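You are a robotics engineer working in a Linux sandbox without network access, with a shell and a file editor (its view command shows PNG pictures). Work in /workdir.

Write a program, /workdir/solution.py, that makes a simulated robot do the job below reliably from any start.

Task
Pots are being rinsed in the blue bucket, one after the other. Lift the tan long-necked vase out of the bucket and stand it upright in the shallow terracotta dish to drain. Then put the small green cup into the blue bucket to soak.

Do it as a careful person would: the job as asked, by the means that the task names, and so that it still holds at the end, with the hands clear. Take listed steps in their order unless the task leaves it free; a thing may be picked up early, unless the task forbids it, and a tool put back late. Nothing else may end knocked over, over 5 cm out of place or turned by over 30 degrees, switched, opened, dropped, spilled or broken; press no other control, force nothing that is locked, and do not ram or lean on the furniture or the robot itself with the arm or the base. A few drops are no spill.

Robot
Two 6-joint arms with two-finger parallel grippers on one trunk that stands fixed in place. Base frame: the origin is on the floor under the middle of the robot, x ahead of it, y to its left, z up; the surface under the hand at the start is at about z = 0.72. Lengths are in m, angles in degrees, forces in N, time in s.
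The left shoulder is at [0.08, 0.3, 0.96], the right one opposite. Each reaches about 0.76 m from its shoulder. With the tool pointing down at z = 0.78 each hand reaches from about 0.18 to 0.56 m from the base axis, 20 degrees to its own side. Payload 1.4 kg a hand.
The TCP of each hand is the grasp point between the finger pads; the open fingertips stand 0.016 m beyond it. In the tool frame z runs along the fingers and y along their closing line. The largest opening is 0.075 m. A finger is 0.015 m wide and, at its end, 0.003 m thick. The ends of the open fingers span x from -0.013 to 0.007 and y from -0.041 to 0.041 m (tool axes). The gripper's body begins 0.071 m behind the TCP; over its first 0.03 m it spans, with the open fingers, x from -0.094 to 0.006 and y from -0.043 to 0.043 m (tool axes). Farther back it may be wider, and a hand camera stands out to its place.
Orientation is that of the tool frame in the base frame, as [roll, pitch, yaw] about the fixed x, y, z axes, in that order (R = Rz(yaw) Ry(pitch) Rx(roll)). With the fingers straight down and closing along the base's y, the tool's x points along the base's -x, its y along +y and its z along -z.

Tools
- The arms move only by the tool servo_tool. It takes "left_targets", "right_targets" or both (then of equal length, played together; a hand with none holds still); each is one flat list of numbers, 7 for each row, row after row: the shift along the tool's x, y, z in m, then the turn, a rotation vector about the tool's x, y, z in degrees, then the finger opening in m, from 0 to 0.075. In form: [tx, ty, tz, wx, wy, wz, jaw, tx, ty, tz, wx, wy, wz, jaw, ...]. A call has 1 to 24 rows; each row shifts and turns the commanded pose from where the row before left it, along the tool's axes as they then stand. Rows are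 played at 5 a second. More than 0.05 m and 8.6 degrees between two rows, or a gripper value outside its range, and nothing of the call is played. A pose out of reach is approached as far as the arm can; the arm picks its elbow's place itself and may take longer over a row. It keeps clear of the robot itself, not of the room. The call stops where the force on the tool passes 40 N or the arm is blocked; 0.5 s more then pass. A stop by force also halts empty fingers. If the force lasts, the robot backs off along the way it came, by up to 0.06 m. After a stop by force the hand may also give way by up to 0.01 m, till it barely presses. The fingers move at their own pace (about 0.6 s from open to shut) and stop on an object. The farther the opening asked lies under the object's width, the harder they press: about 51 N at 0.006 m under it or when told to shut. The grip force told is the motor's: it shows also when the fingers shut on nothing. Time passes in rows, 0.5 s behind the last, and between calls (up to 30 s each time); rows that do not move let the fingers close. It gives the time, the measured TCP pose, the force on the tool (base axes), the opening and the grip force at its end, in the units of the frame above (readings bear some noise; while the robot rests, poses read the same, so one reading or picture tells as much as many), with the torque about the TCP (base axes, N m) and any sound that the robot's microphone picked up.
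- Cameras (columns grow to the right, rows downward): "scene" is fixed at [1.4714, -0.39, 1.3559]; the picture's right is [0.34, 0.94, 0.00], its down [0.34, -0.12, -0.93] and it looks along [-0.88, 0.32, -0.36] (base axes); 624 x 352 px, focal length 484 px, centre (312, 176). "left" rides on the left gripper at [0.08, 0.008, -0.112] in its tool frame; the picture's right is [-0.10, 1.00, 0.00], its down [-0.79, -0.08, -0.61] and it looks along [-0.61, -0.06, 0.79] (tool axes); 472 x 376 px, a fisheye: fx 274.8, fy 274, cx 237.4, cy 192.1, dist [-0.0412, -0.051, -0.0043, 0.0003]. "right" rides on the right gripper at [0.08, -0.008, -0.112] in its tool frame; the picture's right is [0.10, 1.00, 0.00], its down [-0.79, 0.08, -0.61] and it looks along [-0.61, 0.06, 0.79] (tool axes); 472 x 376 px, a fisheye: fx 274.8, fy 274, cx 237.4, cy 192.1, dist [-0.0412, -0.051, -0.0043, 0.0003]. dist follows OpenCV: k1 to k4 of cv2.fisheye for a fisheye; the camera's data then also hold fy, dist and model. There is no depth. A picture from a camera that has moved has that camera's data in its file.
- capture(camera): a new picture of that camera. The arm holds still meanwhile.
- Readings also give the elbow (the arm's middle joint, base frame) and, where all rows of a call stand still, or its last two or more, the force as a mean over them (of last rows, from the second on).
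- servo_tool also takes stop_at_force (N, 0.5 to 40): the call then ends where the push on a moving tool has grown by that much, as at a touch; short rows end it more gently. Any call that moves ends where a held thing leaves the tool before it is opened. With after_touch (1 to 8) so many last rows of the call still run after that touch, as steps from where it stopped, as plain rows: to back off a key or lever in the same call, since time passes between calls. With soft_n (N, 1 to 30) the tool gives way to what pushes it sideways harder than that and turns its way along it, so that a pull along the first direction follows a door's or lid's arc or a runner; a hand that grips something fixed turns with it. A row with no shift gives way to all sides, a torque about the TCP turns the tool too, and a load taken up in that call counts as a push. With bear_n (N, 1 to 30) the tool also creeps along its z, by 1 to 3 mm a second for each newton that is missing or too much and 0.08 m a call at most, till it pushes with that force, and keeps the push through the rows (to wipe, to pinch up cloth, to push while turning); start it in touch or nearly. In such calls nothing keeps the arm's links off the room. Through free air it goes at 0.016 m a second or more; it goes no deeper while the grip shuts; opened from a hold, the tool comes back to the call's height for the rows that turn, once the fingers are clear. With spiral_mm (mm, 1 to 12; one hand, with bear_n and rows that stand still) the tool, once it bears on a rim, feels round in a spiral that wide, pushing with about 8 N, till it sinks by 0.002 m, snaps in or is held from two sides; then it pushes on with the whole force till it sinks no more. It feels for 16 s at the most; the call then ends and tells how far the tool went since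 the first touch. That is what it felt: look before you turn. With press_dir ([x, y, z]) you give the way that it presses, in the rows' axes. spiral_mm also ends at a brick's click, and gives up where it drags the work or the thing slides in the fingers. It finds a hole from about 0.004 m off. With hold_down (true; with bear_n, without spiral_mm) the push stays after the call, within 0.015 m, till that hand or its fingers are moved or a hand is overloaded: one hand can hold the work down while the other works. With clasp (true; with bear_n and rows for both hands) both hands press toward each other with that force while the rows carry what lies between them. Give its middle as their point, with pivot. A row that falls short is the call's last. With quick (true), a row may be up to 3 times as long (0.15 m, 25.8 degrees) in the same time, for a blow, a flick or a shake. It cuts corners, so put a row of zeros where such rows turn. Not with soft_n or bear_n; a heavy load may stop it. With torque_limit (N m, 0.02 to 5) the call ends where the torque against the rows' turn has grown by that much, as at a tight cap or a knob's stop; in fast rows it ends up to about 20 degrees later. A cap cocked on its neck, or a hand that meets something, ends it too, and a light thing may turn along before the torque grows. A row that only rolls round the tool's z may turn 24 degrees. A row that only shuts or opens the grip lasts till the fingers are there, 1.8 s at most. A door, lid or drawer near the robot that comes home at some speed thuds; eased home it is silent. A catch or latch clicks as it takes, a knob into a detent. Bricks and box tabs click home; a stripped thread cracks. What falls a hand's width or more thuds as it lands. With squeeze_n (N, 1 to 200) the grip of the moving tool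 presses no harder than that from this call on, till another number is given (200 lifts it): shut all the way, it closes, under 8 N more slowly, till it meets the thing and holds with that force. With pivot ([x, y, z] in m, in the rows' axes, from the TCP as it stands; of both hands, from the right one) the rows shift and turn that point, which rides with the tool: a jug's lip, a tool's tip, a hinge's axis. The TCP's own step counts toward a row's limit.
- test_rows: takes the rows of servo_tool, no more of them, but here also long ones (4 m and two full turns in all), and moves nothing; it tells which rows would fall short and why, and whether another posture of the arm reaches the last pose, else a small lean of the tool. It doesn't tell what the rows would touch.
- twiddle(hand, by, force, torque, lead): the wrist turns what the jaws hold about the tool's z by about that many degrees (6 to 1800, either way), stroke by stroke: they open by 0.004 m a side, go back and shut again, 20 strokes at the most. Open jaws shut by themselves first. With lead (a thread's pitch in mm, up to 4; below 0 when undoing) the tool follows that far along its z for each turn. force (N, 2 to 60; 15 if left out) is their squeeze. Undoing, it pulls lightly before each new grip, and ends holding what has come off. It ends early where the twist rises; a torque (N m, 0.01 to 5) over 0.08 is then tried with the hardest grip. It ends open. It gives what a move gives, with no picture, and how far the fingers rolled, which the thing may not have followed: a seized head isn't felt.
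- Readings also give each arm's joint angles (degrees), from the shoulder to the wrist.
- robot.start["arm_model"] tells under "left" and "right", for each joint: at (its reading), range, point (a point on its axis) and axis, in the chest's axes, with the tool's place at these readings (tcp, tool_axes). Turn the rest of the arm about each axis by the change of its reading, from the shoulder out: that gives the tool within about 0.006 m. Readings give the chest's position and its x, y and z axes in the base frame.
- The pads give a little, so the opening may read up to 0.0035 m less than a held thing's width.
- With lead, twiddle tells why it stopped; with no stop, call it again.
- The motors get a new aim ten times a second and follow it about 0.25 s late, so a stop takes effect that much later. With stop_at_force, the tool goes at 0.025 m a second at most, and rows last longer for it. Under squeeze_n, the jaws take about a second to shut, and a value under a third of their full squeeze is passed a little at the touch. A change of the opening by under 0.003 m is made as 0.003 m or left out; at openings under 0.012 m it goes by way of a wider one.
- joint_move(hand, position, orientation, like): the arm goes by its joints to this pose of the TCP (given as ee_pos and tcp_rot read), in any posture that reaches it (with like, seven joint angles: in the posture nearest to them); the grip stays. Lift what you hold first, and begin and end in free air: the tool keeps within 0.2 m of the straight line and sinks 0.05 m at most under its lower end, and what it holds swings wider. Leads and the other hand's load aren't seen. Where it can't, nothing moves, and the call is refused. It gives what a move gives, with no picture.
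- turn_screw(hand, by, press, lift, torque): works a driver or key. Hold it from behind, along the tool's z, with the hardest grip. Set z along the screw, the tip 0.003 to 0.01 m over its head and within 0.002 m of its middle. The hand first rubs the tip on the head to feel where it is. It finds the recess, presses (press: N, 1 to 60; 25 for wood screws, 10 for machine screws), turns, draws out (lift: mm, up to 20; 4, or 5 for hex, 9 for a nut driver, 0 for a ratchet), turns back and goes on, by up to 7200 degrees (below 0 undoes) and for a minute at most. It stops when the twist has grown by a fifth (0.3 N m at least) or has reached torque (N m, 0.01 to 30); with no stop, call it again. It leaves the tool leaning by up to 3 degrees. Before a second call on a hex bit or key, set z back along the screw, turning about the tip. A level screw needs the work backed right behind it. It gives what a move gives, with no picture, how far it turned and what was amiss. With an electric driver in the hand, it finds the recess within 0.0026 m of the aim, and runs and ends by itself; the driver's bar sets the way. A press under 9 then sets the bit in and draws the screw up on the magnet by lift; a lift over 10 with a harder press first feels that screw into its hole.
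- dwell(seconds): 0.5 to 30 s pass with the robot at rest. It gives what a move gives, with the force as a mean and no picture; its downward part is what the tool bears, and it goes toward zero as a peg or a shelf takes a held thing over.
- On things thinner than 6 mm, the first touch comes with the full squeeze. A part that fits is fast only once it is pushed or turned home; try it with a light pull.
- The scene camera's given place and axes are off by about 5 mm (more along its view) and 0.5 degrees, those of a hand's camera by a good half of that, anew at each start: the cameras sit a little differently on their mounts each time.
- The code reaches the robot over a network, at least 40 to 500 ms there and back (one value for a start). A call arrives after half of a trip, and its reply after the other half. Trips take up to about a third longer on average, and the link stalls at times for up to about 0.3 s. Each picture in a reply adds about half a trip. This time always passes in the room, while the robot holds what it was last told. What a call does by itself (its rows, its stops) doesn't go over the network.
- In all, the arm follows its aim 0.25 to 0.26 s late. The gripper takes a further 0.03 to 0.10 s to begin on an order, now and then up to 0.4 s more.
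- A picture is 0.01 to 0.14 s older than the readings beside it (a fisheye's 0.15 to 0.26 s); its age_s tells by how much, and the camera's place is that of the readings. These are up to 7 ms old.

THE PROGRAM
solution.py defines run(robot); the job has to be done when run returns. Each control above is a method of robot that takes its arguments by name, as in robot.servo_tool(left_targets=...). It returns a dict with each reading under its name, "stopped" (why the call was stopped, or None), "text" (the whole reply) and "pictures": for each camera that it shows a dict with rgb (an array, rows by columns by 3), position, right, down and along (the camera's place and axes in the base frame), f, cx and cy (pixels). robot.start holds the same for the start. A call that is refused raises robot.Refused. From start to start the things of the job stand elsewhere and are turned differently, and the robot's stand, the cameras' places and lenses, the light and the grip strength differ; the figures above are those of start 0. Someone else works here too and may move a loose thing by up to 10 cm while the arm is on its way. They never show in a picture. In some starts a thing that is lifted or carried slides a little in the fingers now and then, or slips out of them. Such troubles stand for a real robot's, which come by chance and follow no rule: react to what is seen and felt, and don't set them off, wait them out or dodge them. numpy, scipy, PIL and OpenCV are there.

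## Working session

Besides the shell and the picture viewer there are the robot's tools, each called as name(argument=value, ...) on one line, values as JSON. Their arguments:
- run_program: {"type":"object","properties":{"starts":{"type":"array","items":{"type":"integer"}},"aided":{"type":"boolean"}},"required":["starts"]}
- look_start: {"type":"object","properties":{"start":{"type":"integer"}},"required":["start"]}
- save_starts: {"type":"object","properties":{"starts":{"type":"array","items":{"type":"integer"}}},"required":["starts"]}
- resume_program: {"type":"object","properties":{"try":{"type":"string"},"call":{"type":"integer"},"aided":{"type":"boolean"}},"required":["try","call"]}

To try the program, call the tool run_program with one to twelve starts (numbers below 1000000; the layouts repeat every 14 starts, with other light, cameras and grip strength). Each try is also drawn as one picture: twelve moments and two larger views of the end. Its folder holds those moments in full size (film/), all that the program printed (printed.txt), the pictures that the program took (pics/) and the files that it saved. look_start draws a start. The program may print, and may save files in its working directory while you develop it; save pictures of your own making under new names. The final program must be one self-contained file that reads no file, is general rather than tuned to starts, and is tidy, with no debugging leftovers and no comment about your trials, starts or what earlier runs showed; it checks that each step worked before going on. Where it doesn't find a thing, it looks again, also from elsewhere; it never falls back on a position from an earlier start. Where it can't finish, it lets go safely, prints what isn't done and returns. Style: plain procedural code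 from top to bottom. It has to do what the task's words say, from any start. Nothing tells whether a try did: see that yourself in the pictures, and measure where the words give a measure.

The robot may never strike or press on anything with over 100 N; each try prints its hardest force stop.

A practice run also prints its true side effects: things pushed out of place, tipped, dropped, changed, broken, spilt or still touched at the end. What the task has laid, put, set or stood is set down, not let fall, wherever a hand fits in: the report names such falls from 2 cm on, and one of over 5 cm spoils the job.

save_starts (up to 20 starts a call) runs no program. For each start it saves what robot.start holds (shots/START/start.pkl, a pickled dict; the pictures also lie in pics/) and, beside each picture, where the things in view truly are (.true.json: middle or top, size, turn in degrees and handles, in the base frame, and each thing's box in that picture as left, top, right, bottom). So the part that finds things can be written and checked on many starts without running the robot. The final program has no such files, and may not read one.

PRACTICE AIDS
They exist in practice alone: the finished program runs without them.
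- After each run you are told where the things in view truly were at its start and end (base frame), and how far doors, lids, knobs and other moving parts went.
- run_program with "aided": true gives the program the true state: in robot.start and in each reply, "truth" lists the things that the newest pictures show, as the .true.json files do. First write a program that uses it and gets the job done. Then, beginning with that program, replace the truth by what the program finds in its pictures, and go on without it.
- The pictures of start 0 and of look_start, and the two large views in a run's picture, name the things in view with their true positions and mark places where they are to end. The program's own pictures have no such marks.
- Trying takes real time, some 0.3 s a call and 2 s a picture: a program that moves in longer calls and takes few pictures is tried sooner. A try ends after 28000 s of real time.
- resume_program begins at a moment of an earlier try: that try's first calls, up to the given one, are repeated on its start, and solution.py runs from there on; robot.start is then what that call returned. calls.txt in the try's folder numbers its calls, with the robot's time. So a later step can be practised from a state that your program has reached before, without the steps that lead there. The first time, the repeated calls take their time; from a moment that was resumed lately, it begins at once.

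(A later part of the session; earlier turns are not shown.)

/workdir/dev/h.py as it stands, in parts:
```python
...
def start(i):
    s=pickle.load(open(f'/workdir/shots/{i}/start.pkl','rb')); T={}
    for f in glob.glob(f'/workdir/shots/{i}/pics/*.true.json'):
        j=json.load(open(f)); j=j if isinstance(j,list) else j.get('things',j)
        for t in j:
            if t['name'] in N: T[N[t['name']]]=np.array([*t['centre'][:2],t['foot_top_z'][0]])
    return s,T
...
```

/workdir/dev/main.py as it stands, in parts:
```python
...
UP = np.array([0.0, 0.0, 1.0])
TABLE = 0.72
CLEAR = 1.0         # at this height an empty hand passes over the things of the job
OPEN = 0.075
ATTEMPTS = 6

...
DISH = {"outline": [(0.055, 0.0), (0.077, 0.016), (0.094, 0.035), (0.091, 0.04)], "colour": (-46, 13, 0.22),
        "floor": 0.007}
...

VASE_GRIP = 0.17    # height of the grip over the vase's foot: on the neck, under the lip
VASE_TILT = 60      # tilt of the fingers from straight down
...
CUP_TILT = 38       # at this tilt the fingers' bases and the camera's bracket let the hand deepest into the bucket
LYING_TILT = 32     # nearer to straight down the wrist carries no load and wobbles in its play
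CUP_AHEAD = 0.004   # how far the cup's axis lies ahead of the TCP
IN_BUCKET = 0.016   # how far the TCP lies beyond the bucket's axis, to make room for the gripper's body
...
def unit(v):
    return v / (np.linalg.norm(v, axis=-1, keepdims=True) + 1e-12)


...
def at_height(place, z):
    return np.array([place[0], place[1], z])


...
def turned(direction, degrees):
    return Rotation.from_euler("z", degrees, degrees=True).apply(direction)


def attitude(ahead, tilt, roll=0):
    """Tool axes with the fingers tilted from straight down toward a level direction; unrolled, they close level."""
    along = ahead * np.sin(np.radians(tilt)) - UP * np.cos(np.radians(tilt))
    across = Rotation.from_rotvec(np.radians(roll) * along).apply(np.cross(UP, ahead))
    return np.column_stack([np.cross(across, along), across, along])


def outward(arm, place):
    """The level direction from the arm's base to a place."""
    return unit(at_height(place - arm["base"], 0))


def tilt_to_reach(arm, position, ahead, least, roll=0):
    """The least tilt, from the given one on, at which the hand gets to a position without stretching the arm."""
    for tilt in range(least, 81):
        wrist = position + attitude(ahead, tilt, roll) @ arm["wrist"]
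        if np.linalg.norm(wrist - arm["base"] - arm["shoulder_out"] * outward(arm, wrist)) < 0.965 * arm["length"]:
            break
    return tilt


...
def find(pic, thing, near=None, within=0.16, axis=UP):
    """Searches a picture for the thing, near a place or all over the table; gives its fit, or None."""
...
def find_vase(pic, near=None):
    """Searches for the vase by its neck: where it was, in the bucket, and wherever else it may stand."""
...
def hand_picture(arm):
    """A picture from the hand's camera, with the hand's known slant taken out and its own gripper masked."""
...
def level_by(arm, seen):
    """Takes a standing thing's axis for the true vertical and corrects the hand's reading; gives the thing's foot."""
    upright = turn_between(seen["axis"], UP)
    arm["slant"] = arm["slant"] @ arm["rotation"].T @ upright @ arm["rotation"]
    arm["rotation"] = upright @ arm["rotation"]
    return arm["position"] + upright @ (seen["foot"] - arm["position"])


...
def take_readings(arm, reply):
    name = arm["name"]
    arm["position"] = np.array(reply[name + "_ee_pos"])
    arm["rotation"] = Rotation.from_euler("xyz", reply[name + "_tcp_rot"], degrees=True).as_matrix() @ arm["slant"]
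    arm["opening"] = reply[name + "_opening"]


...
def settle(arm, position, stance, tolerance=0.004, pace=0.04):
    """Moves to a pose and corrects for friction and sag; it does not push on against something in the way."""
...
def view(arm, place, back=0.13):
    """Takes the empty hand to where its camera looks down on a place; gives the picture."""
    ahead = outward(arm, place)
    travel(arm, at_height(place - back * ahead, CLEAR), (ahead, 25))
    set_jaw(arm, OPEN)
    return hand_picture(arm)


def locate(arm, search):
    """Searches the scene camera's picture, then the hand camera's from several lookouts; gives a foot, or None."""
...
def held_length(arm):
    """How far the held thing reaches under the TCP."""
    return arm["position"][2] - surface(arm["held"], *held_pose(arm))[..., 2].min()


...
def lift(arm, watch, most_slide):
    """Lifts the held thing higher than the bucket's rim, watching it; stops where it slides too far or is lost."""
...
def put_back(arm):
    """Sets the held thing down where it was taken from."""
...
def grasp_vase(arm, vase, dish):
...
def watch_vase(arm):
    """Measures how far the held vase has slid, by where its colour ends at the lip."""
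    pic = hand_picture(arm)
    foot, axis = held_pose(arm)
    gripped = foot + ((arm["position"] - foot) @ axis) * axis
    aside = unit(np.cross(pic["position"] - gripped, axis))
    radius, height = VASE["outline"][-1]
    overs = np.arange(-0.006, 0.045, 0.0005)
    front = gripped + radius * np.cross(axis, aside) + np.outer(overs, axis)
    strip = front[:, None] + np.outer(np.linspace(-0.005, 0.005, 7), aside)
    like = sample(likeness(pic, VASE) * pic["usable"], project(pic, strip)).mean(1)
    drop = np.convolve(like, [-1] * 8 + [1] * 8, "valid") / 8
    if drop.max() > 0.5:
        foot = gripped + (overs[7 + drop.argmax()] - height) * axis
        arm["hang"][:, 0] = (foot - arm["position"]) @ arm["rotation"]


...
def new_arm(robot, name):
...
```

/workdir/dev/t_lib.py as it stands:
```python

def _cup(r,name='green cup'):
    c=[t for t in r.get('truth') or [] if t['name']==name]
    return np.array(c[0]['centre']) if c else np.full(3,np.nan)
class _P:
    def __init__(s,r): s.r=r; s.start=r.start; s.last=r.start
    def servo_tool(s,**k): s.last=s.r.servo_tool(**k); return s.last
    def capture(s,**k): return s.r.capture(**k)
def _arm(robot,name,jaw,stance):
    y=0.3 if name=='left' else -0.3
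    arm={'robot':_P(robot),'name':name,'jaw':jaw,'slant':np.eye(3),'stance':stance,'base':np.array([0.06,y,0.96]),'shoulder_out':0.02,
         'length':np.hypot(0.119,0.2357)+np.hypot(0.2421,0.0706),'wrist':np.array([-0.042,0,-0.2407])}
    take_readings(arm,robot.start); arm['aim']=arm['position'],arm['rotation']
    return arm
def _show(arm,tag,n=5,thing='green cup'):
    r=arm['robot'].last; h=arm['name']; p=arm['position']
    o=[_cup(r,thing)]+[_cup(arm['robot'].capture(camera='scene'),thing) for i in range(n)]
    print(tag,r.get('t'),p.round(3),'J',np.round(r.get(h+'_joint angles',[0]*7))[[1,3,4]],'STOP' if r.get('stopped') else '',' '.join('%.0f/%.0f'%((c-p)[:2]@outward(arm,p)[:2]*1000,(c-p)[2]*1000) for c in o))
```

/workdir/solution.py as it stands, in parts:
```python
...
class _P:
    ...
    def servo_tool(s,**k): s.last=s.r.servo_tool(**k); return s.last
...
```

```bash
cd /workdir/dev && python3 - <<'E'
s=open('main.py').read()
def rep(a,b):
    global s
    assert s.count(a)==1,(a,s.count(a))
    s=s.replace(a,b)
rep('''    """The least tilt, from the given one on, at which the hand gets to a position without stretching the arm."""
    for tilt in range(least, 81):
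        wrist = position + attitude(ahead, tilt, roll) @ arm["wrist"]
        if np.linalg.norm(wrist - arm["base"] - arm["shoulder_out"] * outward(arm, wrist)) < 0.965 * arm["length"]:''',
'''    """The least tilt, from the given one on, that gets the hand to a position with the elbow well bent."""
    for tilt in range(least, 81):
        wrist = position + SAG * UP + attitude(ahead, tilt, roll) @ arm["wrist"]
        if np.linalg.norm(wrist - arm["base"] - arm["shoulder_out"] * outward(arm, wrist)) < 0.95 * arm["length"]:''')
rep('''OPEN = 0.075
''','''SAG = 0.03          # how far a loaded hand may hang under its command
OPEN = 0.075
''')
rep("LYING_TILT = 32     # nearer to straight down the wrist carries no load and wobbles in its play\n","LYING_TILT = 20     # steep, so that the fingers get round the girth of a lying cup\n")
rep("VASE_GRIP = 0.17    # height of the grip over the vase's foot: on the neck, under the lip","VASE_GRIP = 0.18    # height of the grip over the vase's foot: right under the lip, which then bears the load")
rep("overs = np.arange(-0.006, 0.045, 0.0005)","overs = np.arange(-0.006, height - VASE_GRIP + 0.007, 0.0005)")
open('main.py','w').write(s)
E
cat > e18.py <<'E'
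from h import *
class R: pass
for i in range(14):
    s,T=start(i); r=R(); r.start=s; L,Rr=m.new_arm(r,'left'),m.new_arm(r,'right')
    t=lambda a,p:m.tilt_to_reach(a,p,m.outward(a,p),0)
    b=T['tub']+0.016*m.outward(Rr,T['tub'])
    print(i,'cup',t(Rr,T['cup']+0.055*m.UP),'tub',T['tub'][:2],[t(Rr,m.at_height(b,z)) for z in (0.78,0.82,0.87,0.97)],'vase',t(L,m.at_height(T['vase'],1.1)),'dish',t(L,m.at_height(T['dish'],1.1)))
E
python3 e18.py; cd ..; for s in 32 33 34; do dev/tr 018_start$s 150 | grep -A8 "=> enter_bucket" | tail -5; dev/tr 018_start$s 150 | grep -B2 -A2 "=> lower" | tail -5; done
```

```text
0 cup 27 tub [ 0.439 -0.03 ] [6, 8, 12, 24] vase 49 dish 35
1 cup 36 tub [0.45  0.001] [13, 15, 19, 30] vase 48 dish 26
2 cup 21 tub [0.45  0.019] [15, 17, 21, 32] vase 46 dish 24
3 cup 38 tub [0.55  0.072] [42, 43, 46, 55] vase 55 dish 57
4 cup 47 tub [0.55  0.012] [33, 35, 38, 48] vase 60 dish 39
5 cup 24 tub [ 0.433 -0.08 ] [0, 1, 5, 18] vase 54 dish 42
6 cup 22 tub [0.5   0.012] [23, 25, 29, 39] vase 53 dish 37
7 cup 19 tub [0.384 0.02 ] [4, 6, 10, 22] vase 38 dish 26
8 cup 44 tub [ 0.441 -0.03 ] [7, 9, 13, 25] vase 50 dish 36
9 cup 25 tub [ 0.442 -0.03 ] [7, 9, 13, 25] vase 50 dish 52
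10 cup 17 tub [ 0.416 -0.03 ] [2, 4, 8, 21] vase 47 dish 39
11 cup 17 tub [ 0.45  -0.033] [8, 10, 14, 26] vase 51 dish 37
12 cup 23 tub [0.5   0.022] [25, 27, 30, 40] vase 52 dish 43
13 cup 31 tub [ 0.5   -0.008] [21, 23, 27, 37] vase 55 dish 56
114 134.0 sink_cup/lower r 0.562 0.029 0.810 lag 6 2 3 o0.0476 Fz-0 cup(0.556 0.023 z0.743 t10)
115 135.0 sink_cup/lower r 0.566 0.032 0.811 lag 3 0 -3 o0.0476 Fz1 cup(0.560 0.026 z0.744 t9)
116 136.0 sink_cup/lower r 0.562 0.029 0.801 lag 3 1 1 o0.0476 Fz0 cup(0.556 0.023 z0.734 t10)
117 137.0 sink_cup/lower r 0.562 0.029 0.799 lag 4 1 -1 o0.0476 Fz1 cup(0.556 0.023 z0.731 t10)
118 138.0 sink_cup/lower r 0.564 0.030 0.796 lag 3 0 -3 o0.0476 Fz1 cup(0.558 0.024 z0.729 t10) tub(0.549 0.016 z0.720 t0)
118 138.0 sink_cup/lower r 0.564 0.030 0.796 lag 3 0 -3 o0.0476 Fz1 cup(0.558 0.024 z0.729 t10) tub(0.549 0.016 z0.720 t0)
119 139.0 sink_cup/lower r 0.566 0.032 0.795 lag 0 -2 -8 o0.0476 Fz2 cup(0.560 0.025 z0.729 t9) tub(0.548 0.017 z0.720 t0)
 => lower 0.004
120 140.6 sink_cup/set_jaw r 0.566 0.031 0.795 lag -0 -1 -7 o0.0537 Fz1 cup(0.557 0.024 z0.724 t0) tub(0.552 0.021 z0.720 t0)
121 141.7 sink_cup/climb r 0.565 0.031 0.798 lag 1 -1 -2 o0.0537 Fz0
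112 130.4 sink_cup/lower r 0.446 -0.065 0.807 lag 2 2 0 o0.0476 Fz1 cup(0.445 -0.073 z0.743 t3)
113 131.4 sink_cup/lower r 0.446 -0.064 0.801 lag 2 2 -1 o0.0478 Fz3 cup(0.446 -0.073 z0.737 t3)
114 132.4 sink_cup/lower r 0.449 -0.063 0.801 lag -0 -0 -5 o0.0478 Fz5 cup(0.448 -0.071 z0.737 t4) tub(0.434 -0.080 z0.720 t0)
 => lower 0.015
115 134.0 sink_cup/set_jaw r 0.450 -0.062 0.802 lag -2 -1 -7 o0.0539 Fz1 cup(0.449 -0.073 z0.724 t0) tub(0.442 -0.075 z0.720 t0)
113 131.4 sink_cup/lower r 0.446 -0.064 0.801 lag 2 2 -1 o0.0478 Fz3 cup(0.446 -0.073 z0.737 t3)
114 132.4 sink_cup/lower r 0.449 -0.063 0.801 lag -0 -0 -5 o0.0478 Fz5 cup(0.448 -0.071 z0.737 t4) tub(0.434 -0.080 z0.720 t0)
 => lower 0.015
115 134.0 sink_cup/set_jaw r 0.450 -0.062 0.802 lag -2 -1 -7 o0.0539 Fz1 cup(0.449 -0.073 z0.724 t0) tub(0.442 -0.075 z0.720 t0)
116 135.0 sink_cup/climb r 0.446 -0.063 0.801 lag 2 0 2 o0.0539 Fz2
112 141.7 sink_cup/lower r 0.515 0.019 0.799 lag 4 1 -1 o0.0474 Fz1 cup(0.516 0.022 z0.748 t1)
113 142.8 sink_cup/lower r 0.515 0.019 0.793 lag 4 1 -2 o0.0474 Fz2 cup(0.516 0.022 z0.743 t0)
114 143.9 sink_cup/lower r 0.514 0.018 0.785 lag 5 2 1 o0.0474 Fz0 cup(0.515 0.021 z0.734 t1)
115 145.0 sink_cup/lower r 0.516 0.018 0.783 lag 5 2 -2 o0.0474 Fz2 cup(0.516 0.022 z0.732 t1) tub(0.500 0.012 z0.720 t0)
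116 146.1 sink_cup/lower r 0.518 0.021 0.783 lag 2 0 -7 o0.0474 Fz4 cup(0.519 0.024 z0.733 t0) tub(0.501 0.011 z0.720 t0)
115 145.0 sink_cup/lower r 0.516 0.018 0.783 lag 5 2 -2 o0.0474 Fz2 cup(0.516 0.022 z0.732 t1) tub(0.500 0.012 z0.720 t0)
116 146.1 sink_cup/lower r 0.518 0.021 0.783 lag 2 0 -7 o0.0474 Fz4 cup(0.519 0.024 z0.733 t0) tub(0.501 0.011 z0.720 t0)
 => lower 0.006
117 147.6 sink_cup/set_jaw r 0.520 0.022 0.784 lag -0 -2 -8 o0.0534 Fz1 cup(0.521 0.025 z0.724 t0) tub(0.505 0.014 z0.720 t0)
118 148.9 sink_cup/climb r 0.519 0.021 0.786 lag 1 -1 -2 o0.0534 Fz-0
```

```bash
cd /workdir && cat > dev/t1.py <<'E'
def run(robot):
    arm=_arm(robot,'right',OPEN,(np.array([1.,0,0]),0))
    ah=unit(np.array([0.62,0.78,0]))
    tgt=np.array([0.44,-0.03,0.90])
    settle(arm,tgt-0.09*ah+0.10*UP,(ah,30),0.008,0.03); robot.capture(camera='right')
    settle(arm,tgt-0.07*ah+0.045*UP,(ah,45),0.008,0.03); robot.capture(camera='right'); robot.capture(camera='left')
E
cat dev/main.py dev/t_lib.py dev/t1.py > solution.py
```

```text
(no output)
```

resume_program(try="018_start37", call=16, aided=true)

```text
start 37: the program ran to its end; ended at 30 s after 6 calls; force stops 0; side effects: neck vase is still touched; picture: runs/025_start37/film.png
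truly, at the start (base frame, m): long-necked vase middle [0.442, -0.032, 0.829], turned -90.0 degrees; terracotta dish middle [0.571, 0.198, 0.74], turned -57.0 degrees; green cup middle [0.612, -0.182, 0.751], turned 45.0 degrees; small slop tub middle [0.442, -0.03, 0.795], turned -90.0 degrees; wooden rib middle [0.425, -0.449, 0.723], turned -90.0 degrees; rubber kidney rib middle [0.621, -0.282, 0.723], turned -110.0 degrees; wooden modeling stick middle [0.587, -0.44, 0.724], turned -85.0 degrees; water pail middle [0.728, 0.358, 0.907], turned -90.0 degrees; banding wheel head middle [0.722, -0.47, 0.796], turned to -0.0 degrees (shut 0.0, open 360.0); banding wheel middle [0.722, -0.47, 0.749], turned -90.0 degrees; throwing sponge middle [0.68, -0.04, 0.732]; wheel speed knob middle [0.722, 0.565, 0.836], turned to 0.0 degrees (shut 0.0, open 200.0)
truly, at the end (base frame, m): long-necked vase middle [0.443, -0.032, 0.83], turned -89.0 degrees; terracotta dish middle [0.571, 0.198, 0.74], turned -57.0 degrees; green cup middle [0.612, -0.182, 0.751], turned 45.0 degrees; small slop tub middle [0.442, -0.03, 0.795], turned -90.0 degrees; throwing sponge middle [0.68, -0.04, 0.732]; rubber kidney rib middle [0.621, -0.282, 0.723], turned -110.0 degrees; small porcelain lump middle [0.8, 0.101, 0.75]; wooden rib middle [0.425, -0.449, 0.723], turned -90.0 degrees
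truly, parts that move: banding wheel head turns from 0 (shut) to 360 (open) degrees: -0 at the start, -0 to -0 on the way, -0 at the end; wheel speed knob turns from 0 (shut) to 200 (open) degrees: 0 at the start, 0 to 0 on the way, 0 at the end
```

```bash
cd /workdir && d=$(ls -d runs/025*); ls $d/pics | grep png | tail -4; python3 - <<'E'
import cv2,glob,numpy as np
f=sorted(glob.glob('/workdir/runs/025*/pics/*.png'))[-3:]
cv2.imwrite('/tmp/a.png',np.hstack([cv2.resize(cv2.imread(x)[0:376,86:386],None,fx=1.8,fy=1.8,interpolation=cv2.INTER_CUBIC) for x in f]))
E
```

```text
024_right.png
026_right.png
027_left.png
```

View /tmp/a.png

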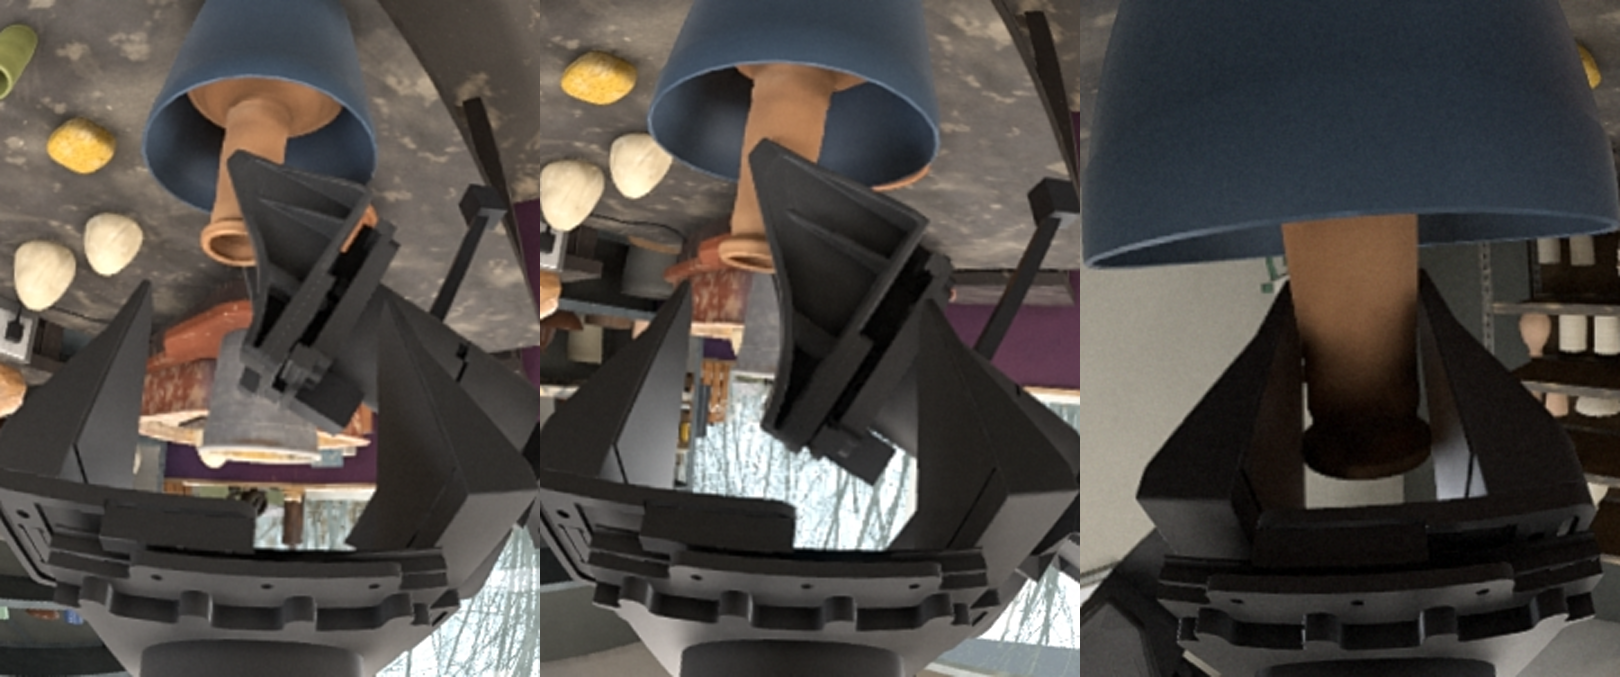

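```bash
cd /workdir && cat > dev/t2.py <<'E'

def run(robot):
    arm=new_arm(robot,'left')
    dish=locate(arm,lambda pic:find(pic,DISH)); vase=locate(arm,find_vase)
    dish=level_by(arm,find(view(arm,dish),DISH,at_height(dish,TABLE)))
    for k in range(2):
        ok=grasp_vase(arm,vase,dish); o=arm['opening']
        up=lift(arm,watch_vase,0.035); print(VASE_GRIP,'grasp',ok,o,'lifted',up,'z',arm['position'][2].round(3),'len',held_length(arm).round(3))
        if not up: break
        put_back(arm)
E
cat dev/main.py dev/t2.py | sed 's/^VASE_GRIP = 0.18 /VASE_GRIP = 0.17 /' > solution.py
```

```text
(no output)
```

run_program(starts=[37,16], aided=true)

```text
start 37: the program ran to its end; ended at 124 s after 107 calls; force stops 0; side effects: something was spilt; picture: runs/026_start37/film.png
truly, at the start (base frame, m): long-necked vase middle [0.442, -0.032, 0.829], turned -90.0 degrees; terracotta dish middle [0.571, 0.198, 0.74], turned -57.0 degrees; green cup middle [0.612, -0.182, 0.751], turned 45.0 degrees; small slop tub middle [0.442, -0.03, 0.795], turned -90.0 degrees; wooden rib middle [0.425, -0.449, 0.723], turned -90.0 degrees; rubber kidney rib middle [0.621, -0.282, 0.723], turned -110.0 degrees; wooden modeling stick middle [0.587, -0.44, 0.724], turned -85.0 degrees; water pail middle [0.728, 0.358, 0.907], turned -90.0 degrees; banding wheel head middle [0.722, -0.47, 0.796], turned to -0.0 degrees (shut 0.0, open 360.0); banding wheel middle [0.722, -0.47, 0.749], turned -90.0 degrees; throwing sponge middle [0.68, -0.04, 0.732]; wheel speed knob middle [0.722, 0.565, 0.836], turned to 0.0 degrees (shut 0.0, open 200.0)
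truly, at the end (base frame, m): long-necked vase middle [0.432, -0.03, 0.829], turned -86.0 degrees; terracotta dish middle [0.571, 0.198, 0.74], turned -57.0 degrees; green cup middle [0.612, -0.182, 0.751], turned 45.0 degrees; small slop tub middle [0.432, -0.026, 0.795], turned -87.0 degrees; wooden rib middle [0.425, -0.449, 0.723], turned -90.0 degrees; rubber kidney rib middle [0.621, -0.282, 0.723], turned -110.0 degrees; wooden modeling stick middle [0.587, -0.44, 0.724], turned -85.0 degrees; throwing sponge middle [0.68, -0.04, 0.732]; banding wheel head middle [0.722, -0.47, 0.796], turned to -0.0 degrees (shut 0.0, open 360.0); banding wheel middle [0.722, -0.47, 0.749], turned -90.0 degrees
truly, parts that move: banding wheel head turns from 0 (shut) to 360 (open) degrees: -0 at the start, -0 to -0 on the way, -0 at the end; wheel speed knob turns from 0 (shut) to 200 (open) degrees: 0 at the start, 0 to 0 on the way, 0 at the end
0.17 grasp True 0.0354 lifted True z 1.062 len 0.172
0.17 grasp True 0.0354 lifted True z 1.063 len 0.176

start 16: the program ran to its end; ended at 41 s after 26 calls; force stops 0; side effects: spilled 5 ml or g; something was spilt; picture: runs/026_start16/film.png
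truly, at the start (base frame, m): long-necked vase middle [0.45, 0.017, 0.829], turned -90.0 degrees; terracotta dish middle [0.404, 0.234, 0.74], turned -30.0 degrees; green cup middle [0.583, -0.138, 0.751], turned -8.0 degrees; small slop tub middle [0.45, 0.019, 0.795], turned -90.0 degrees; wooden rib middle [0.433, -0.4, 0.723], turned -90.0 degrees; wooden modeling stick middle [0.595, -0.391, 0.724], turned -85.0 degrees; water pail middle [0.678, 0.358, 0.907], turned -90.0 degrees; rubber kidney rib middle [0.629, -0.233, 0.723], turned -110.0 degrees; banding wheel head middle [0.73, -0.421, 0.796], turned to -0.0 degrees (shut 0.0, open 360.0); throwing sponge middle [0.63, -0.04, 0.732]; wheel speed knob middle [0.672, 0.565, 0.836], turned to 0.0 degrees (shut 0.0, open 200.0); banding wheel middle [0.73, -0.421, 0.749], turned -90.0 degrees; small porcelain lump middle [0.75, 0.101, 0.75]; wheel direction switch middle [0.653, 0.647, 0.828], turned to 14.0 degrees (shut 14.0, open -14.0)
truly, at the end (base frame, m): long-necked vase middle [0.443, 0.034, 0.833], turned -63.0 degrees; terracotta dish middle [0.404, 0.234, 0.74], turned -30.0 degrees; green cup middle [0.583, -0.138, 0.751], turned -8.0 degrees; small slop tub middle [0.444, 0.032, 0.795], turned -89.0 degrees; wooden rib middle [0.433, -0.4, 0.723], turned -90.0 degrees; wooden modeling stick middle [0.595, -0.391, 0.724], turned -85.0 degrees; rubber kidney rib middle [0.629, -0.233, 0.723], turned -110.0 degrees; throwing sponge middle [0.63, -0.04, 0.732]; banding wheel head middle [0.73, -0.421, 0.796], turned to -0.0 degrees (shut 0.0, open 360.0); small porcelain lump middle [0.75, 0.101, 0.75]; banding wheel middle [0.73, -0.421, 0.749], turned -90.0 degrees; water pail middle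 [0.678, 0.358, 0.907], turned -90.0 degrees
truly, parts that move: banding wheel head turns from 0 (shut) to 360 (open) degrees: -0 at the start, -0 to -0 on the way, -0 at the end; wheel speed knob turns from 0 (shut) to 200 (open) degrees: 0 at the start, 0 to 0 on the way, 0 at the end; wheel direction switch turns from 14 (shut) to -14 (open) degrees: 14 at the start, 14 to 14 on the way, 14 at the end
0.17 grasp True 0.0358 lifted False z 0.968 len 0.173
```

```bash
cd /workdir && awk '{printf "%s:%s%s ", $1,$2,substr($4,1,1)}' runs/026_start37/calls.txt; echo 'def run(robot): pass' > solution.py
```

```text
1:0.2c 2:0.9c 3:3.6s 4:5.7s 5:5.7c 6:8.5s 7:9.5s 8:9.8c 9:12.2s 10:12.3c 11:14.6s 12:15.6s 13:15.8c 14:20.3s 15:21.7s 16:22.8s 17:23.8s 18:24.8s 19:25.8s 20:26.8s 21:28.3s 22:28.4c 23:30.0s 24:30.1c 25:31.6s 26:31.7c 27:33.3s 28:33.4c 29:34.9s 30:35.0c 31:36.6s 32:36.7c 33:38.2s 34:38.4c 35:39.9s 36:40.0c 37:41.6s 38:43.0s 39:44.4s 40:45.9s 41:47.3s 42:48.7s 43:50.2s 44:51.2s 45:52.2s 46:53.3s 47:54.3s 48:55.3s 49:56.4s 50:57.4s 51:58.4s 52:59.5s 53:60.5s 54:62.1s 55:64.5s 56:65.7s 57:67.3s 58:68.5s 59:68.7c 60:71.2s 61:71.3c 62:73.3s 63:74.3s 64:74.5c 65:78.8s 66:80.2s 67:81.2s 68:82.3s 69:83.3s 70:84.3s 71:85.3s 72:86.4s 73:87.4s 74:88.9s 75:89.0c 76:90.5s 77:90.6c 78:92.2s 79:92.3c 80:93.8s 81:93.9c 82:95.5s 83:95.6c 84:97.1s 85:97.2c 86:98.8s 87:98.9c 88:100.4s 89:101.8s 90:103.3s 91:104.7s 92:106.1s 93:107.6s 94:108.8s 95:109.8s 96:110.9s 97:111.9s 98:112.9s 99:114.0s 100:115.0s 101:116.0s 102:117.0s 103:118.1s 104:119.2s 105:120.2s 106:121.8s 107:124.3s 
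```

resume_program(try="026_start37", call=52)

```text
start 37: the program ran to its end; ended at 60 s after 0 calls; force stops 0; side effects: neck vase is still touched; picture: runs/027_start37/film.png
truly, at the start (base frame, m): long-necked vase middle [0.442, -0.032, 0.829], turned -90.0 degrees; terracotta dish middle [0.571, 0.198, 0.74], turned -57.0 degrees; green cup middle [0.612, -0.182, 0.751], turned 45.0 degrees; small slop tub middle [0.442, -0.03, 0.795], turned -90.0 degrees; wooden rib middle [0.425, -0.449, 0.723], turned -90.0 degrees; rubber kidney rib middle [0.621, -0.282, 0.723], turned -110.0 degrees; wooden modeling stick middle [0.587, -0.44, 0.724], turned -85.0 degrees; water pail middle [0.728, 0.358, 0.907], turned -90.0 degrees; banding wheel head middle [0.722, -0.47, 0.796], turned to -0.0 degrees (shut 0.0, open 360.0); banding wheel middle [0.722, -0.47, 0.749], turned -90.0 degrees; throwing sponge middle [0.68, -0.04, 0.732]; wheel speed knob middle [0.722, 0.565, 0.836], turned to 0.0 degrees (shut 0.0, open 200.0)
truly, at the end (base frame, m): long-necked vase middle [0.444, -0.032, 0.829], turned -85.0 degrees; terracotta dish middle [0.571, 0.198, 0.74], turned -57.0 degrees; green cup middle [0.612, -0.182, 0.751], turned 45.0 degrees; small slop tub middle [0.442, -0.03, 0.795], turned -90.0 degrees; wooden rib middle [0.425, -0.449, 0.723], turned -90.0 degrees; rubber kidney rib middle [0.621, -0.282, 0.723], turned -110.0 degrees; wooden modeling stick middle [0.587, -0.44, 0.724], turned -85.0 degrees; throwing sponge middle [0.68, -0.04, 0.732]; banding wheel head middle [0.722, -0.47, 0.796], turned to -0.0 degrees (shut 0.0, open 360.0); banding wheel middle [0.722, -0.47, 0.749], turned -90.0 degrees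; small porcelain lump middle [0.8, 0.101, 0.75]
truly, parts that move: banding wheel head turns from 0 (shut) to 360 (open) degrees: -0 at the start, -0 to -0 on the way, -0 at the end; wheel speed knob turns from 0 (shut) to 200 (open) degrees: 0 at the start, 0 to 0 on the way, 0 at the end
```

resume_program(try="026_start37", call=64)

```text
start 37: the program ran to its end; ended at 75 s after 0 calls; force stops 0; side effects: none; picture: runs/028_start37/film.png
truly, at the start (base frame, m): long-necked vase middle [0.442, -0.032, 0.829], turned -90.0 degrees; terracotta dish middle [0.571, 0.198, 0.74], turned -57.0 degrees; green cup middle [0.612, -0.182, 0.751], turned 45.0 degrees; small slop tub middle [0.442, -0.03, 0.795], turned -90.0 degrees; wooden rib middle [0.425, -0.449, 0.723], turned -90.0 degrees; rubber kidney rib middle [0.621, -0.282, 0.723], turned -110.0 degrees; wooden modeling stick middle [0.587, -0.44, 0.724], turned -85.0 degrees; water pail middle [0.728, 0.358, 0.907], turned -90.0 degrees; banding wheel head middle [0.722, -0.47, 0.796], turned to -0.0 degrees (shut 0.0, open 360.0); banding wheel middle [0.722, -0.47, 0.749], turned -90.0 degrees; throwing sponge middle [0.68, -0.04, 0.732]; wheel speed knob middle [0.722, 0.565, 0.836], turned to 0.0 degrees (shut 0.0, open 200.0)
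truly, at the end (base frame, m): long-necked vase middle [0.44, -0.035, 0.829], turned -85.0 degrees; terracotta dish middle [0.571, 0.198, 0.74], turned -57.0 degrees; green cup middle [0.612, -0.182, 0.751], turned 45.0 degrees; small slop tub middle [0.442, -0.03, 0.795], turned -90.0 degrees; wooden rib middle [0.425, -0.449, 0.723], turned -90.0 degrees; rubber kidney rib middle [0.621, -0.282, 0.723], turned -110.0 degrees; wooden modeling stick middle [0.587, -0.44, 0.724], turned -85.0 degrees; throwing sponge middle [0.68, -0.04, 0.732]; banding wheel head middle [0.722, -0.47, 0.796], turned to -0.0 degrees (shut 0.0, open 360.0); banding wheel middle [0.722, -0.47, 0.749], turned -90.0 degrees; small porcelain lump middle [0.8, 0.101, 0.75]
truly, parts that move: banding wheel head turns from 0 (shut) to 360 (open) degrees: -0 at the start, -0 to -0 on the way, -0 at the end; wheel speed knob turns from 0 (shut) to 200 (open) degrees: 0 at the start, 0 to 0 on the way, 0 at the end
```

resume_program(try="026_start37", call=92)

```text
start 37: the program ran to its end; ended at 106 s after 0 calls; force stops 0; side effects: neck vase is still touched; something was spilt; picture: runs/029_start37/film.png
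truly, at the start (base frame, m): long-necked vase middle [0.442, -0.032, 0.829], turned -90.0 degrees; terracotta dish middle [0.571, 0.198, 0.74], turned -57.0 degrees; green cup middle [0.612, -0.182, 0.751], turned 45.0 degrees; small slop tub middle [0.442, -0.03, 0.795], turned -90.0 degrees; wooden rib middle [0.425, -0.449, 0.723], turned -90.0 degrees; rubber kidney rib middle [0.621, -0.282, 0.723], turned -110.0 degrees; wooden modeling stick middle [0.587, -0.44, 0.724], turned -85.0 degrees; water pail middle [0.728, 0.358, 0.907], turned -90.0 degrees; banding wheel head middle [0.722, -0.47, 0.796], turned to -0.0 degrees (shut 0.0, open 360.0); banding wheel middle [0.722, -0.47, 0.749], turned -90.0 degrees; throwing sponge middle [0.68, -0.04, 0.732]; wheel speed knob middle [0.722, 0.565, 0.836], turned to 0.0 degrees (shut 0.0, open 200.0)
truly, at the end (base frame, m): long-necked vase middle [0.43, -0.029, 0.895], turned -86.0 degrees; terracotta dish middle [0.571, 0.198, 0.74], turned -57.0 degrees; green cup middle [0.612, -0.182, 0.751], turned 45.0 degrees; small slop tub middle [0.431, -0.025, 0.795], turned -87.0 degrees; wooden rib middle [0.425, -0.449, 0.723], turned -90.0 degrees; rubber kidney rib middle [0.621, -0.282, 0.723], turned -110.0 degrees; wooden modeling stick middle [0.587, -0.44, 0.724], turned -85.0 degrees; throwing sponge middle [0.68, -0.04, 0.732]; banding wheel head middle [0.722, -0.47, 0.796], turned to -0.0 degrees (shut 0.0, open 360.0); banding wheel middle [0.722, -0.47, 0.749], turned -90.0 degrees; small porcelain lump middle [0.8, 0.101, 0.75]
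truly, parts that move: banding wheel head turns from 0 (shut) to 360 (open) degrees: -0 at the start, -0 to -0 on the way, -0 at the end; wheel speed knob turns from 0 (shut) to 200 (open) degrees: 0 at the start, 0 to 0 on the way, 0 at the end
```

resume_program(try="026_start37", call=66)

```text
start 37: the program ran to its end; ended at 80 s after 0 calls; force stops 0; side effects: neck vase is still touched; something was spilt; picture: runs/030_start37/film.png
truly, at the start (base frame, m): long-necked vase middle [0.442, -0.032, 0.829], turned -90.0 degrees; terracotta dish middle [0.571, 0.198, 0.74], turned -57.0 degrees; green cup middle [0.612, -0.182, 0.751], turned 45.0 degrees; small slop tub middle [0.442, -0.03, 0.795], turned -90.0 degrees; wooden rib middle [0.425, -0.449, 0.723], turned -90.0 degrees; rubber kidney rib middle [0.621, -0.282, 0.723], turned -110.0 degrees; wooden modeling stick middle [0.587, -0.44, 0.724], turned -85.0 degrees; water pail middle [0.728, 0.358, 0.907], turned -90.0 degrees; banding wheel head middle [0.722, -0.47, 0.796], turned to -0.0 degrees (shut 0.0, open 360.0); banding wheel middle [0.722, -0.47, 0.749], turned -90.0 degrees; throwing sponge middle [0.68, -0.04, 0.732]; wheel speed knob middle [0.722, 0.565, 0.836], turned to 0.0 degrees (shut 0.0, open 200.0)
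truly, at the end (base frame, m): long-necked vase middle [0.435, -0.031, 0.832], turned -87.0 degrees; terracotta dish middle [0.571, 0.198, 0.74], turned -57.0 degrees; green cup middle [0.612, -0.182, 0.751], turned 45.0 degrees; small slop tub middle [0.432, -0.026, 0.795], turned -87.0 degrees; wooden rib middle [0.425, -0.449, 0.723], turned -90.0 degrees; rubber kidney rib middle [0.621, -0.282, 0.723], turned -110.0 degrees; wooden modeling stick middle [0.587, -0.44, 0.724], turned -85.0 degrees; throwing sponge middle [0.68, -0.04, 0.732]; banding wheel head middle [0.722, -0.47, 0.796], turned to -0.0 degrees (shut 0.0, open 360.0); banding wheel middle [0.722, -0.47, 0.749], turned -90.0 degrees; small porcelain lump middle [0.8, 0.101, 0.75]
truly, parts that move: banding wheel head turns from 0 (shut) to 360 (open) degrees: -0 at the start, -0 to -0 on the way, -0 at the end; wheel speed knob turns from 0 (shut) to 200 (open) degrees: 0 at the start, 0 to 0 on the way, 0 at the end
```

resume_program(try="026_start37", call=74)

```text
start 37: the program ran to its end; ended at 89 s after 0 calls; force stops 0; side effects: neck vase is still touched; something was spilt; picture: runs/031_start37/film.png
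truly, at the start (base frame, m): long-necked vase middle [0.442, -0.032, 0.829], turned -90.0 degrees; terracotta dish middle [0.571, 0.198, 0.74], turned -57.0 degrees; green cup middle [0.612, -0.182, 0.751], turned 45.0 degrees; small slop tub middle [0.442, -0.03, 0.795], turned -90.0 degrees; wooden rib middle [0.425, -0.449, 0.723], turned -90.0 degrees; rubber kidney rib middle [0.621, -0.282, 0.723], turned -110.0 degrees; wooden modeling stick middle [0.587, -0.44, 0.724], turned -85.0 degrees; water pail middle [0.728, 0.358, 0.907], turned -90.0 degrees; banding wheel head middle [0.722, -0.47, 0.796], turned to -0.0 degrees (shut 0.0, open 360.0); banding wheel middle [0.722, -0.47, 0.749], turned -90.0 degrees; throwing sponge middle [0.68, -0.04, 0.732]; wheel speed knob middle [0.722, 0.565, 0.836], turned to 0.0 degrees (shut 0.0, open 200.0)
truly, at the end (base frame, m): long-necked vase middle [0.435, -0.029, 0.865], turned -86.0 degrees; terracotta dish middle [0.571, 0.198, 0.74], turned -57.0 degrees; green cup middle [0.612, -0.182, 0.751], turned 45.0 degrees; small slop tub middle [0.431, -0.025, 0.795], turned -87.0 degrees; wooden rib middle [0.425, -0.449, 0.723], turned -90.0 degrees; rubber kidney rib middle [0.621, -0.282, 0.723], turned -110.0 degrees; wooden modeling stick middle [0.587, -0.44, 0.724], turned -85.0 degrees; throwing sponge middle [0.68, -0.04, 0.732]; banding wheel head middle [0.722, -0.47, 0.796], turned to -0.0 degrees (shut 0.0, open 360.0); banding wheel middle [0.722, -0.47, 0.749], turned -90.0 degrees; small porcelain lump middle [0.8, 0.101, 0.75]
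truly, parts that move: banding wheel head turns from 0 (shut) to 360 (open) degrees: -0 at the start, -0 to -0 on the way, -0 at the end; wheel speed knob turns from 0 (shut) to 200 (open) degrees: 0 at the start, 0 to 0 on the way, 0 at the end
```

```bash
cd /workdir && cat > dev/t1.py <<'E'
def run(robot):
    def sh(r,tag):
        T={t['name']:t for t in r.get('truth') or []}
        print(tag,r.get('t'),r.get('left_ee_pos'),r.get('left_opening'),r.get('left_grip_force'),[(T[n]['centre'],T[n]['tilt'],T[n]['foot_top_z'][0]) for n in ('long-necked vase','small slop tub') if n in T])
    sh(robot.start,'s')
    for sq in (3,200):
        sh(robot.servo_tool(left_targets=[0,0,0,0,0,0,0]*4,squeeze_n=sq),sq)
        sh(robot.capture(camera='scene'),'c')
E
cp dev/t1.py solution.py; python3 - <<'E'
import cv2,glob,numpy as np
f=sorted(glob.glob('/workdir/runs/026_start37/pics/*left.png')); print([x[-12:] for x in f])
E
```

```text
['000_left.png', '005_left.png', '009_left.png', '011_left.png', '015_left.png', '026_left.png', '028_left.png', '031_left.png', '033_left.png', '035_left.png', '037_left.png', '040_left.png', '042_left.png', '070_left.png', '073_left.png', '076_left.png', '089_left.png', '092_left.png', '094_left.png', '096_left.png', '098_left.png', '101_left.png', '103_left.png']
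```

resume_program(try="026_start37", call=64, aided=true)

```text
start 37: the program ran to its end; ended at 80 s after 4 calls; force stops 0; side effects: neck vase is still touched; picture: runs/032_start37/film.png
truly, at the start (base frame, m): long-necked vase middle [0.442, -0.032, 0.829], turned -90.0 degrees; terracotta dish middle [0.571, 0.198, 0.74], turned -57.0 degrees; green cup middle [0.612, -0.182, 0.751], turned 45.0 degrees; small slop tub middle [0.442, -0.03, 0.795], turned -90.0 degrees; wooden rib middle [0.425, -0.449, 0.723], turned -90.0 degrees; rubber kidney rib middle [0.621, -0.282, 0.723], turned -110.0 degrees; wooden modeling stick middle [0.587, -0.44, 0.724], turned -85.0 degrees; water pail middle [0.728, 0.358, 0.907], turned -90.0 degrees; banding wheel head middle [0.722, -0.47, 0.796], turned to -0.0 degrees (shut 0.0, open 360.0); banding wheel middle [0.722, -0.47, 0.749], turned -90.0 degrees; throwing sponge middle [0.68, -0.04, 0.732]; wheel speed knob middle [0.722, 0.565, 0.836], turned to 0.0 degrees (shut 0.0, open 200.0)
truly, at the end (base frame, m): long-necked vase middle [0.437, -0.033, 0.83], turned -89.0 degrees; terracotta dish middle [0.571, 0.198, 0.74], turned -57.0 degrees; green cup middle [0.612, -0.182, 0.751], turned 45.0 degrees; small slop tub middle [0.434, -0.027, 0.795], turned -92.0 degrees; wooden rib middle [0.425, -0.449, 0.723], turned -90.0 degrees; rubber kidney rib middle [0.621, -0.282, 0.723], turned -110.0 degrees; wooden modeling stick middle [0.587, -0.44, 0.724], turned -85.0 degrees; throwing sponge middle [0.68, -0.04, 0.732]; banding wheel head middle [0.722, -0.47, 0.796], turned to -0.0 degrees (shut 0.0, open 360.0); banding wheel middle [0.722, -0.47, 0.749], turned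 -90.0 degrees; small porcelain lump middle [0.8, 0.101, 0.75]
truly, parts that move: banding wheel head turns from 0 (shut) to 360 (open) degrees: -0 at the start, -0 to -0 on the way, -0 at the end; wheel speed knob turns from 0 (shut) to 200 (open) degrees: 0 at the start, 0 to 0 on the way, 0 at the end
s 74.5 [0.4447, -0.0274, 0.8811] 0.0745 0.0 [([0.44, -0.035, 0.829], 3, 0.722), ([0.442, -0.03, 0.795], 0, 0.72)]
3 78.5 [0.447, -0.0283, 0.8832] 0.0355 5.5 [([0.436, -0.032, 0.83], 5, 0.72), ([0.434, -0.027, 0.795], 0, 0.72)]
c None None None None [([0.436, -0.032, 0.83], 5, 0.72), ([0.434, -0.027, 0.795], 0, 0.72)]
200 80.2 [0.4472, -0.0281, 0.8832] 0.035 50.6 [([0.437, -0.033, 0.83], 5, 0.72), ([0.434, -0.027, 0.795], 0, 0.72)]
c None None None None [([0.437, -0.033, 0.83], 5, 0.72), ([0.434, -0.027, 0.795], 0, 0.72)]
```

```bash
cd /workdir && cat > dev/t1.py <<'E'
def run(robot):
    def sh(r,tag):
        T={t['name']:t for t in r.get('truth') or []}
        print(tag,r.get('left_ee_pos'),r.get('left_opening'),r.get('left_grip_force'),[(T[n]['centre'],T[n]['tilt'],T[n]['foot_top_z'][0]) for n in ('long-necked vase','small slop tub') if n in T])
    sh(robot.start,'s')
    for o in (0.06,0.054,0.051,0.048,0.045,0.042,0.039,0.036,0.033,0.03):
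        sh(robot.servo_tool(left_targets=[0,0,0,0,0,0,o]*2),o)
        if o in(0.048,0.042): robot.capture(camera='left')
E
cp dev/t1.py solution.py
```

```text
(no output)
```

resume_program(try="026_start37", call=64, aided=true)

```text
start 37: the program ran to its end; ended at 86 s after 12 calls; force stops 0; side effects: neck vase is still touched; picture: runs/033_start37/film.png
truly, at the start (base frame, m): long-necked vase middle [0.442, -0.032, 0.829], turned -90.0 degrees; terracotta dish middle [0.571, 0.198, 0.74], turned -57.0 degrees; green cup middle [0.612, -0.182, 0.751], turned 45.0 degrees; small slop tub middle [0.442, -0.03, 0.795], turned -90.0 degrees; wooden rib middle [0.425, -0.449, 0.723], turned -90.0 degrees; rubber kidney rib middle [0.621, -0.282, 0.723], turned -110.0 degrees; wooden modeling stick middle [0.587, -0.44, 0.724], turned -85.0 degrees; water pail middle [0.728, 0.358, 0.907], turned -90.0 degrees; banding wheel head middle [0.722, -0.47, 0.796], turned to -0.0 degrees (shut 0.0, open 360.0); banding wheel middle [0.722, -0.47, 0.749], turned -90.0 degrees; throwing sponge middle [0.68, -0.04, 0.732]; wheel speed knob middle [0.722, 0.565, 0.836], turned to 0.0 degrees (shut 0.0, open 200.0)
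truly, at the end (base frame, m): long-necked vase middle [0.439, -0.034, 0.829], turned -86.0 degrees; terracotta dish middle [0.571, 0.198, 0.74], turned -57.0 degrees; green cup middle [0.612, -0.182, 0.751], turned 45.0 degrees; small slop tub middle [0.441, -0.03, 0.795], turned -90.0 degrees; wooden rib middle [0.425, -0.449, 0.723], turned -90.0 degrees; rubber kidney rib middle [0.621, -0.282, 0.723], turned -110.0 degrees; wooden modeling stick middle [0.587, -0.44, 0.724], turned -85.0 degrees; throwing sponge middle [0.68, -0.04, 0.732]; banding wheel head middle [0.722, -0.47, 0.796], turned to -0.0 degrees (shut 0.0, open 360.0); banding wheel middle [0.722, -0.47, 0.749], turned -90.0 degrees; small porcelain lump middle [0.8, 0.101, 0.75]
truly, parts that move: banding wheel head turns from 0 (shut) to 360 (open) degrees: -0 at the start, -0 to -0 on the way, -0 at the end; wheel speed knob turns from 0 (shut) to 200 (open) degrees: 0 at the start, 0 to 0 on the way, 0 at the end
s [0.4447, -0.0274, 0.8811] 0.0745 0.0 [([0.44, -0.035, 0.829], 3, 0.722), ([0.442, -0.03, 0.795], 0, 0.72)]
0.06 [0.445, -0.0282, 0.8816] 0.0595 0.1 [([0.44, -0.035, 0.829], 3, 0.722), ([0.442, -0.03, 0.795], 0, 0.72)]
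0.054 [0.4451, -0.0282, 0.8817] 0.0536 0.1 [([0.44, -0.035, 0.829], 3, 0.722), ([0.442, -0.03, 0.795], 0, 0.72)]
0.051 [0.4452, -0.0282, 0.8817] 0.0505 0.0 [([0.44, -0.035, 0.829], 3, 0.722), ([0.442, -0.03, 0.795], 0, 0.72)]
0.048 [0.4452, -0.0282, 0.8817] 0.0474 0.0 [([0.44, -0.035, 0.829], 3, 0.722), ([0.442, -0.03, 0.795], 0, 0.72)]
0.045 [0.4453, -0.0282, 0.8815] 0.0445 0.0 [([0.44, -0.035, 0.829], 3, 0.722), ([0.442, -0.03, 0.795], 0, 0.72)]
0.042 [0.4453, -0.0282, 0.8815] 0.0415 0.1 [([0.44, -0.035, 0.829], 2, 0.722), ([0.442, -0.03, 0.795], 0, 0.72)]
0.039 [0.4454, -0.0282, 0.8815] 0.0384 0.0 [([0.441, -0.034, 0.829], 2, 0.723), ([0.442, -0.03, 0.795], 0, 0.72)]
0.036 [0.4465, -0.0274, 0.8816] 0.0357 1.4 [([0.439, -0.034, 0.829], 1, 0.724), ([0.441, -0.03, 0.795], 0, 0.72)]
0.033 [0.4462, -0.0277, 0.8816] 0.0354 19.5 [([0.439, -0.034, 0.829], 1, 0.724), ([0.441, -0.03, 0.795], 0, 0.72)]
0.03 [0.4461, -0.0279, 0.8814] 0.0352 40.6 [([0.439, -0.034, 0.829], 1, 0.724), ([0.441, -0.03, 0.795], 0, 0.72)]
```

```bash
cd /workdir && cat > dev/t_close2.py <<'E'

def run(robot):
    out=open('res.txt','w'); T={}
    class P:
        start=robot.start
        def servo_tool(s,**k): return s.note(robot.servo_tool(**k))
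        def capture(s,**k): return s.note(robot.capture(**k))
        def note(s,r):
            for t in r.get('truth') or []: T[t['name']]=t
            return r
    p=P(); arm=new_arm(p,'left')
    dish=locate(arm,lambda pic:find(pic,DISH)); vase=locate(arm,find_vase)
    level_by(arm,find(view(arm,dish),DISH,at_height(dish,TABLE)))
    global shut_jaw
    class Stop(Exception): pass
    def stop(a): raise Stop
    shut_jaw=stop
    try: grasp_vase(arm,vase,dish)
    except Stop: pass
    tub=lambda:np.array(T['small slop tub']['centre']); V=lambda:T['long-necked vase']
    foot=arm['position']-VASE_GRIP*UP; ah0,tilt=arm['stance']; rng=np.random.default_rng(int(robot.start['left_ee_pos'][0]*1e4))
    rows=lambda o,n=3:[0,0,0,0,0,0,o]*n
    def look():
        n=find_vase(hand_picture(arm),foot); return n and n['foot']+VASE_GRIP*(n['axis']-UP)
    for k in range(110):
        ah=turned(ah0,rng.uniform(-8,8)); side=np.cross(UP,ah)
        settle(arm,foot+rng.uniform(0.166,0.188)*UP+rng.uniform(-0.005,0.014)*ah+rng.uniform(-0.004,0.004)*side,(ah,tilt),0.004,0.02)
        f=look()
        if f is None: break
        foot=f; d=arm['position']-foot
        var=['direct','soft','step'][k%3]; t0=tub(); v0=np.array(V()['centre']); tilt0=V()['tilt']
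        if var=='soft': p.servo_tool(left_targets=rows(0,4),squeeze_n=3)
        if var=='step': p.servo_tool(left_targets=rows(0.052,2)+sum([rows(o,2) for o in np.arange(0.049,0.03,-0.0031).tolist()],[]))
        t1=tub()
        r=p.servo_tool(left_targets=rows(0,4),squeeze_n=200); t2=tub(); tilt2=V()['tilt']
        take_readings(arm,p.servo_tool(left_targets=rows(OPEN,4))); t3=tub()
        n=lambda a:int(round(np.linalg.norm(a)*1000))
        print(var,'%.1f %.1f %.1f'%(d[2]*1000,d@ah*1000,d@side*1000),n(t1-t0),n(t2-t1),n(t3-t2),tilt0,tilt2,V()['tilt'],r['left_opening'],file=out,flush=True)
        foot=foot+t3-t0
        if V()['tilt']>9: break
E
cat dev/main.py dev/t_close2.py > solution.py
```

```text
(no output)
```

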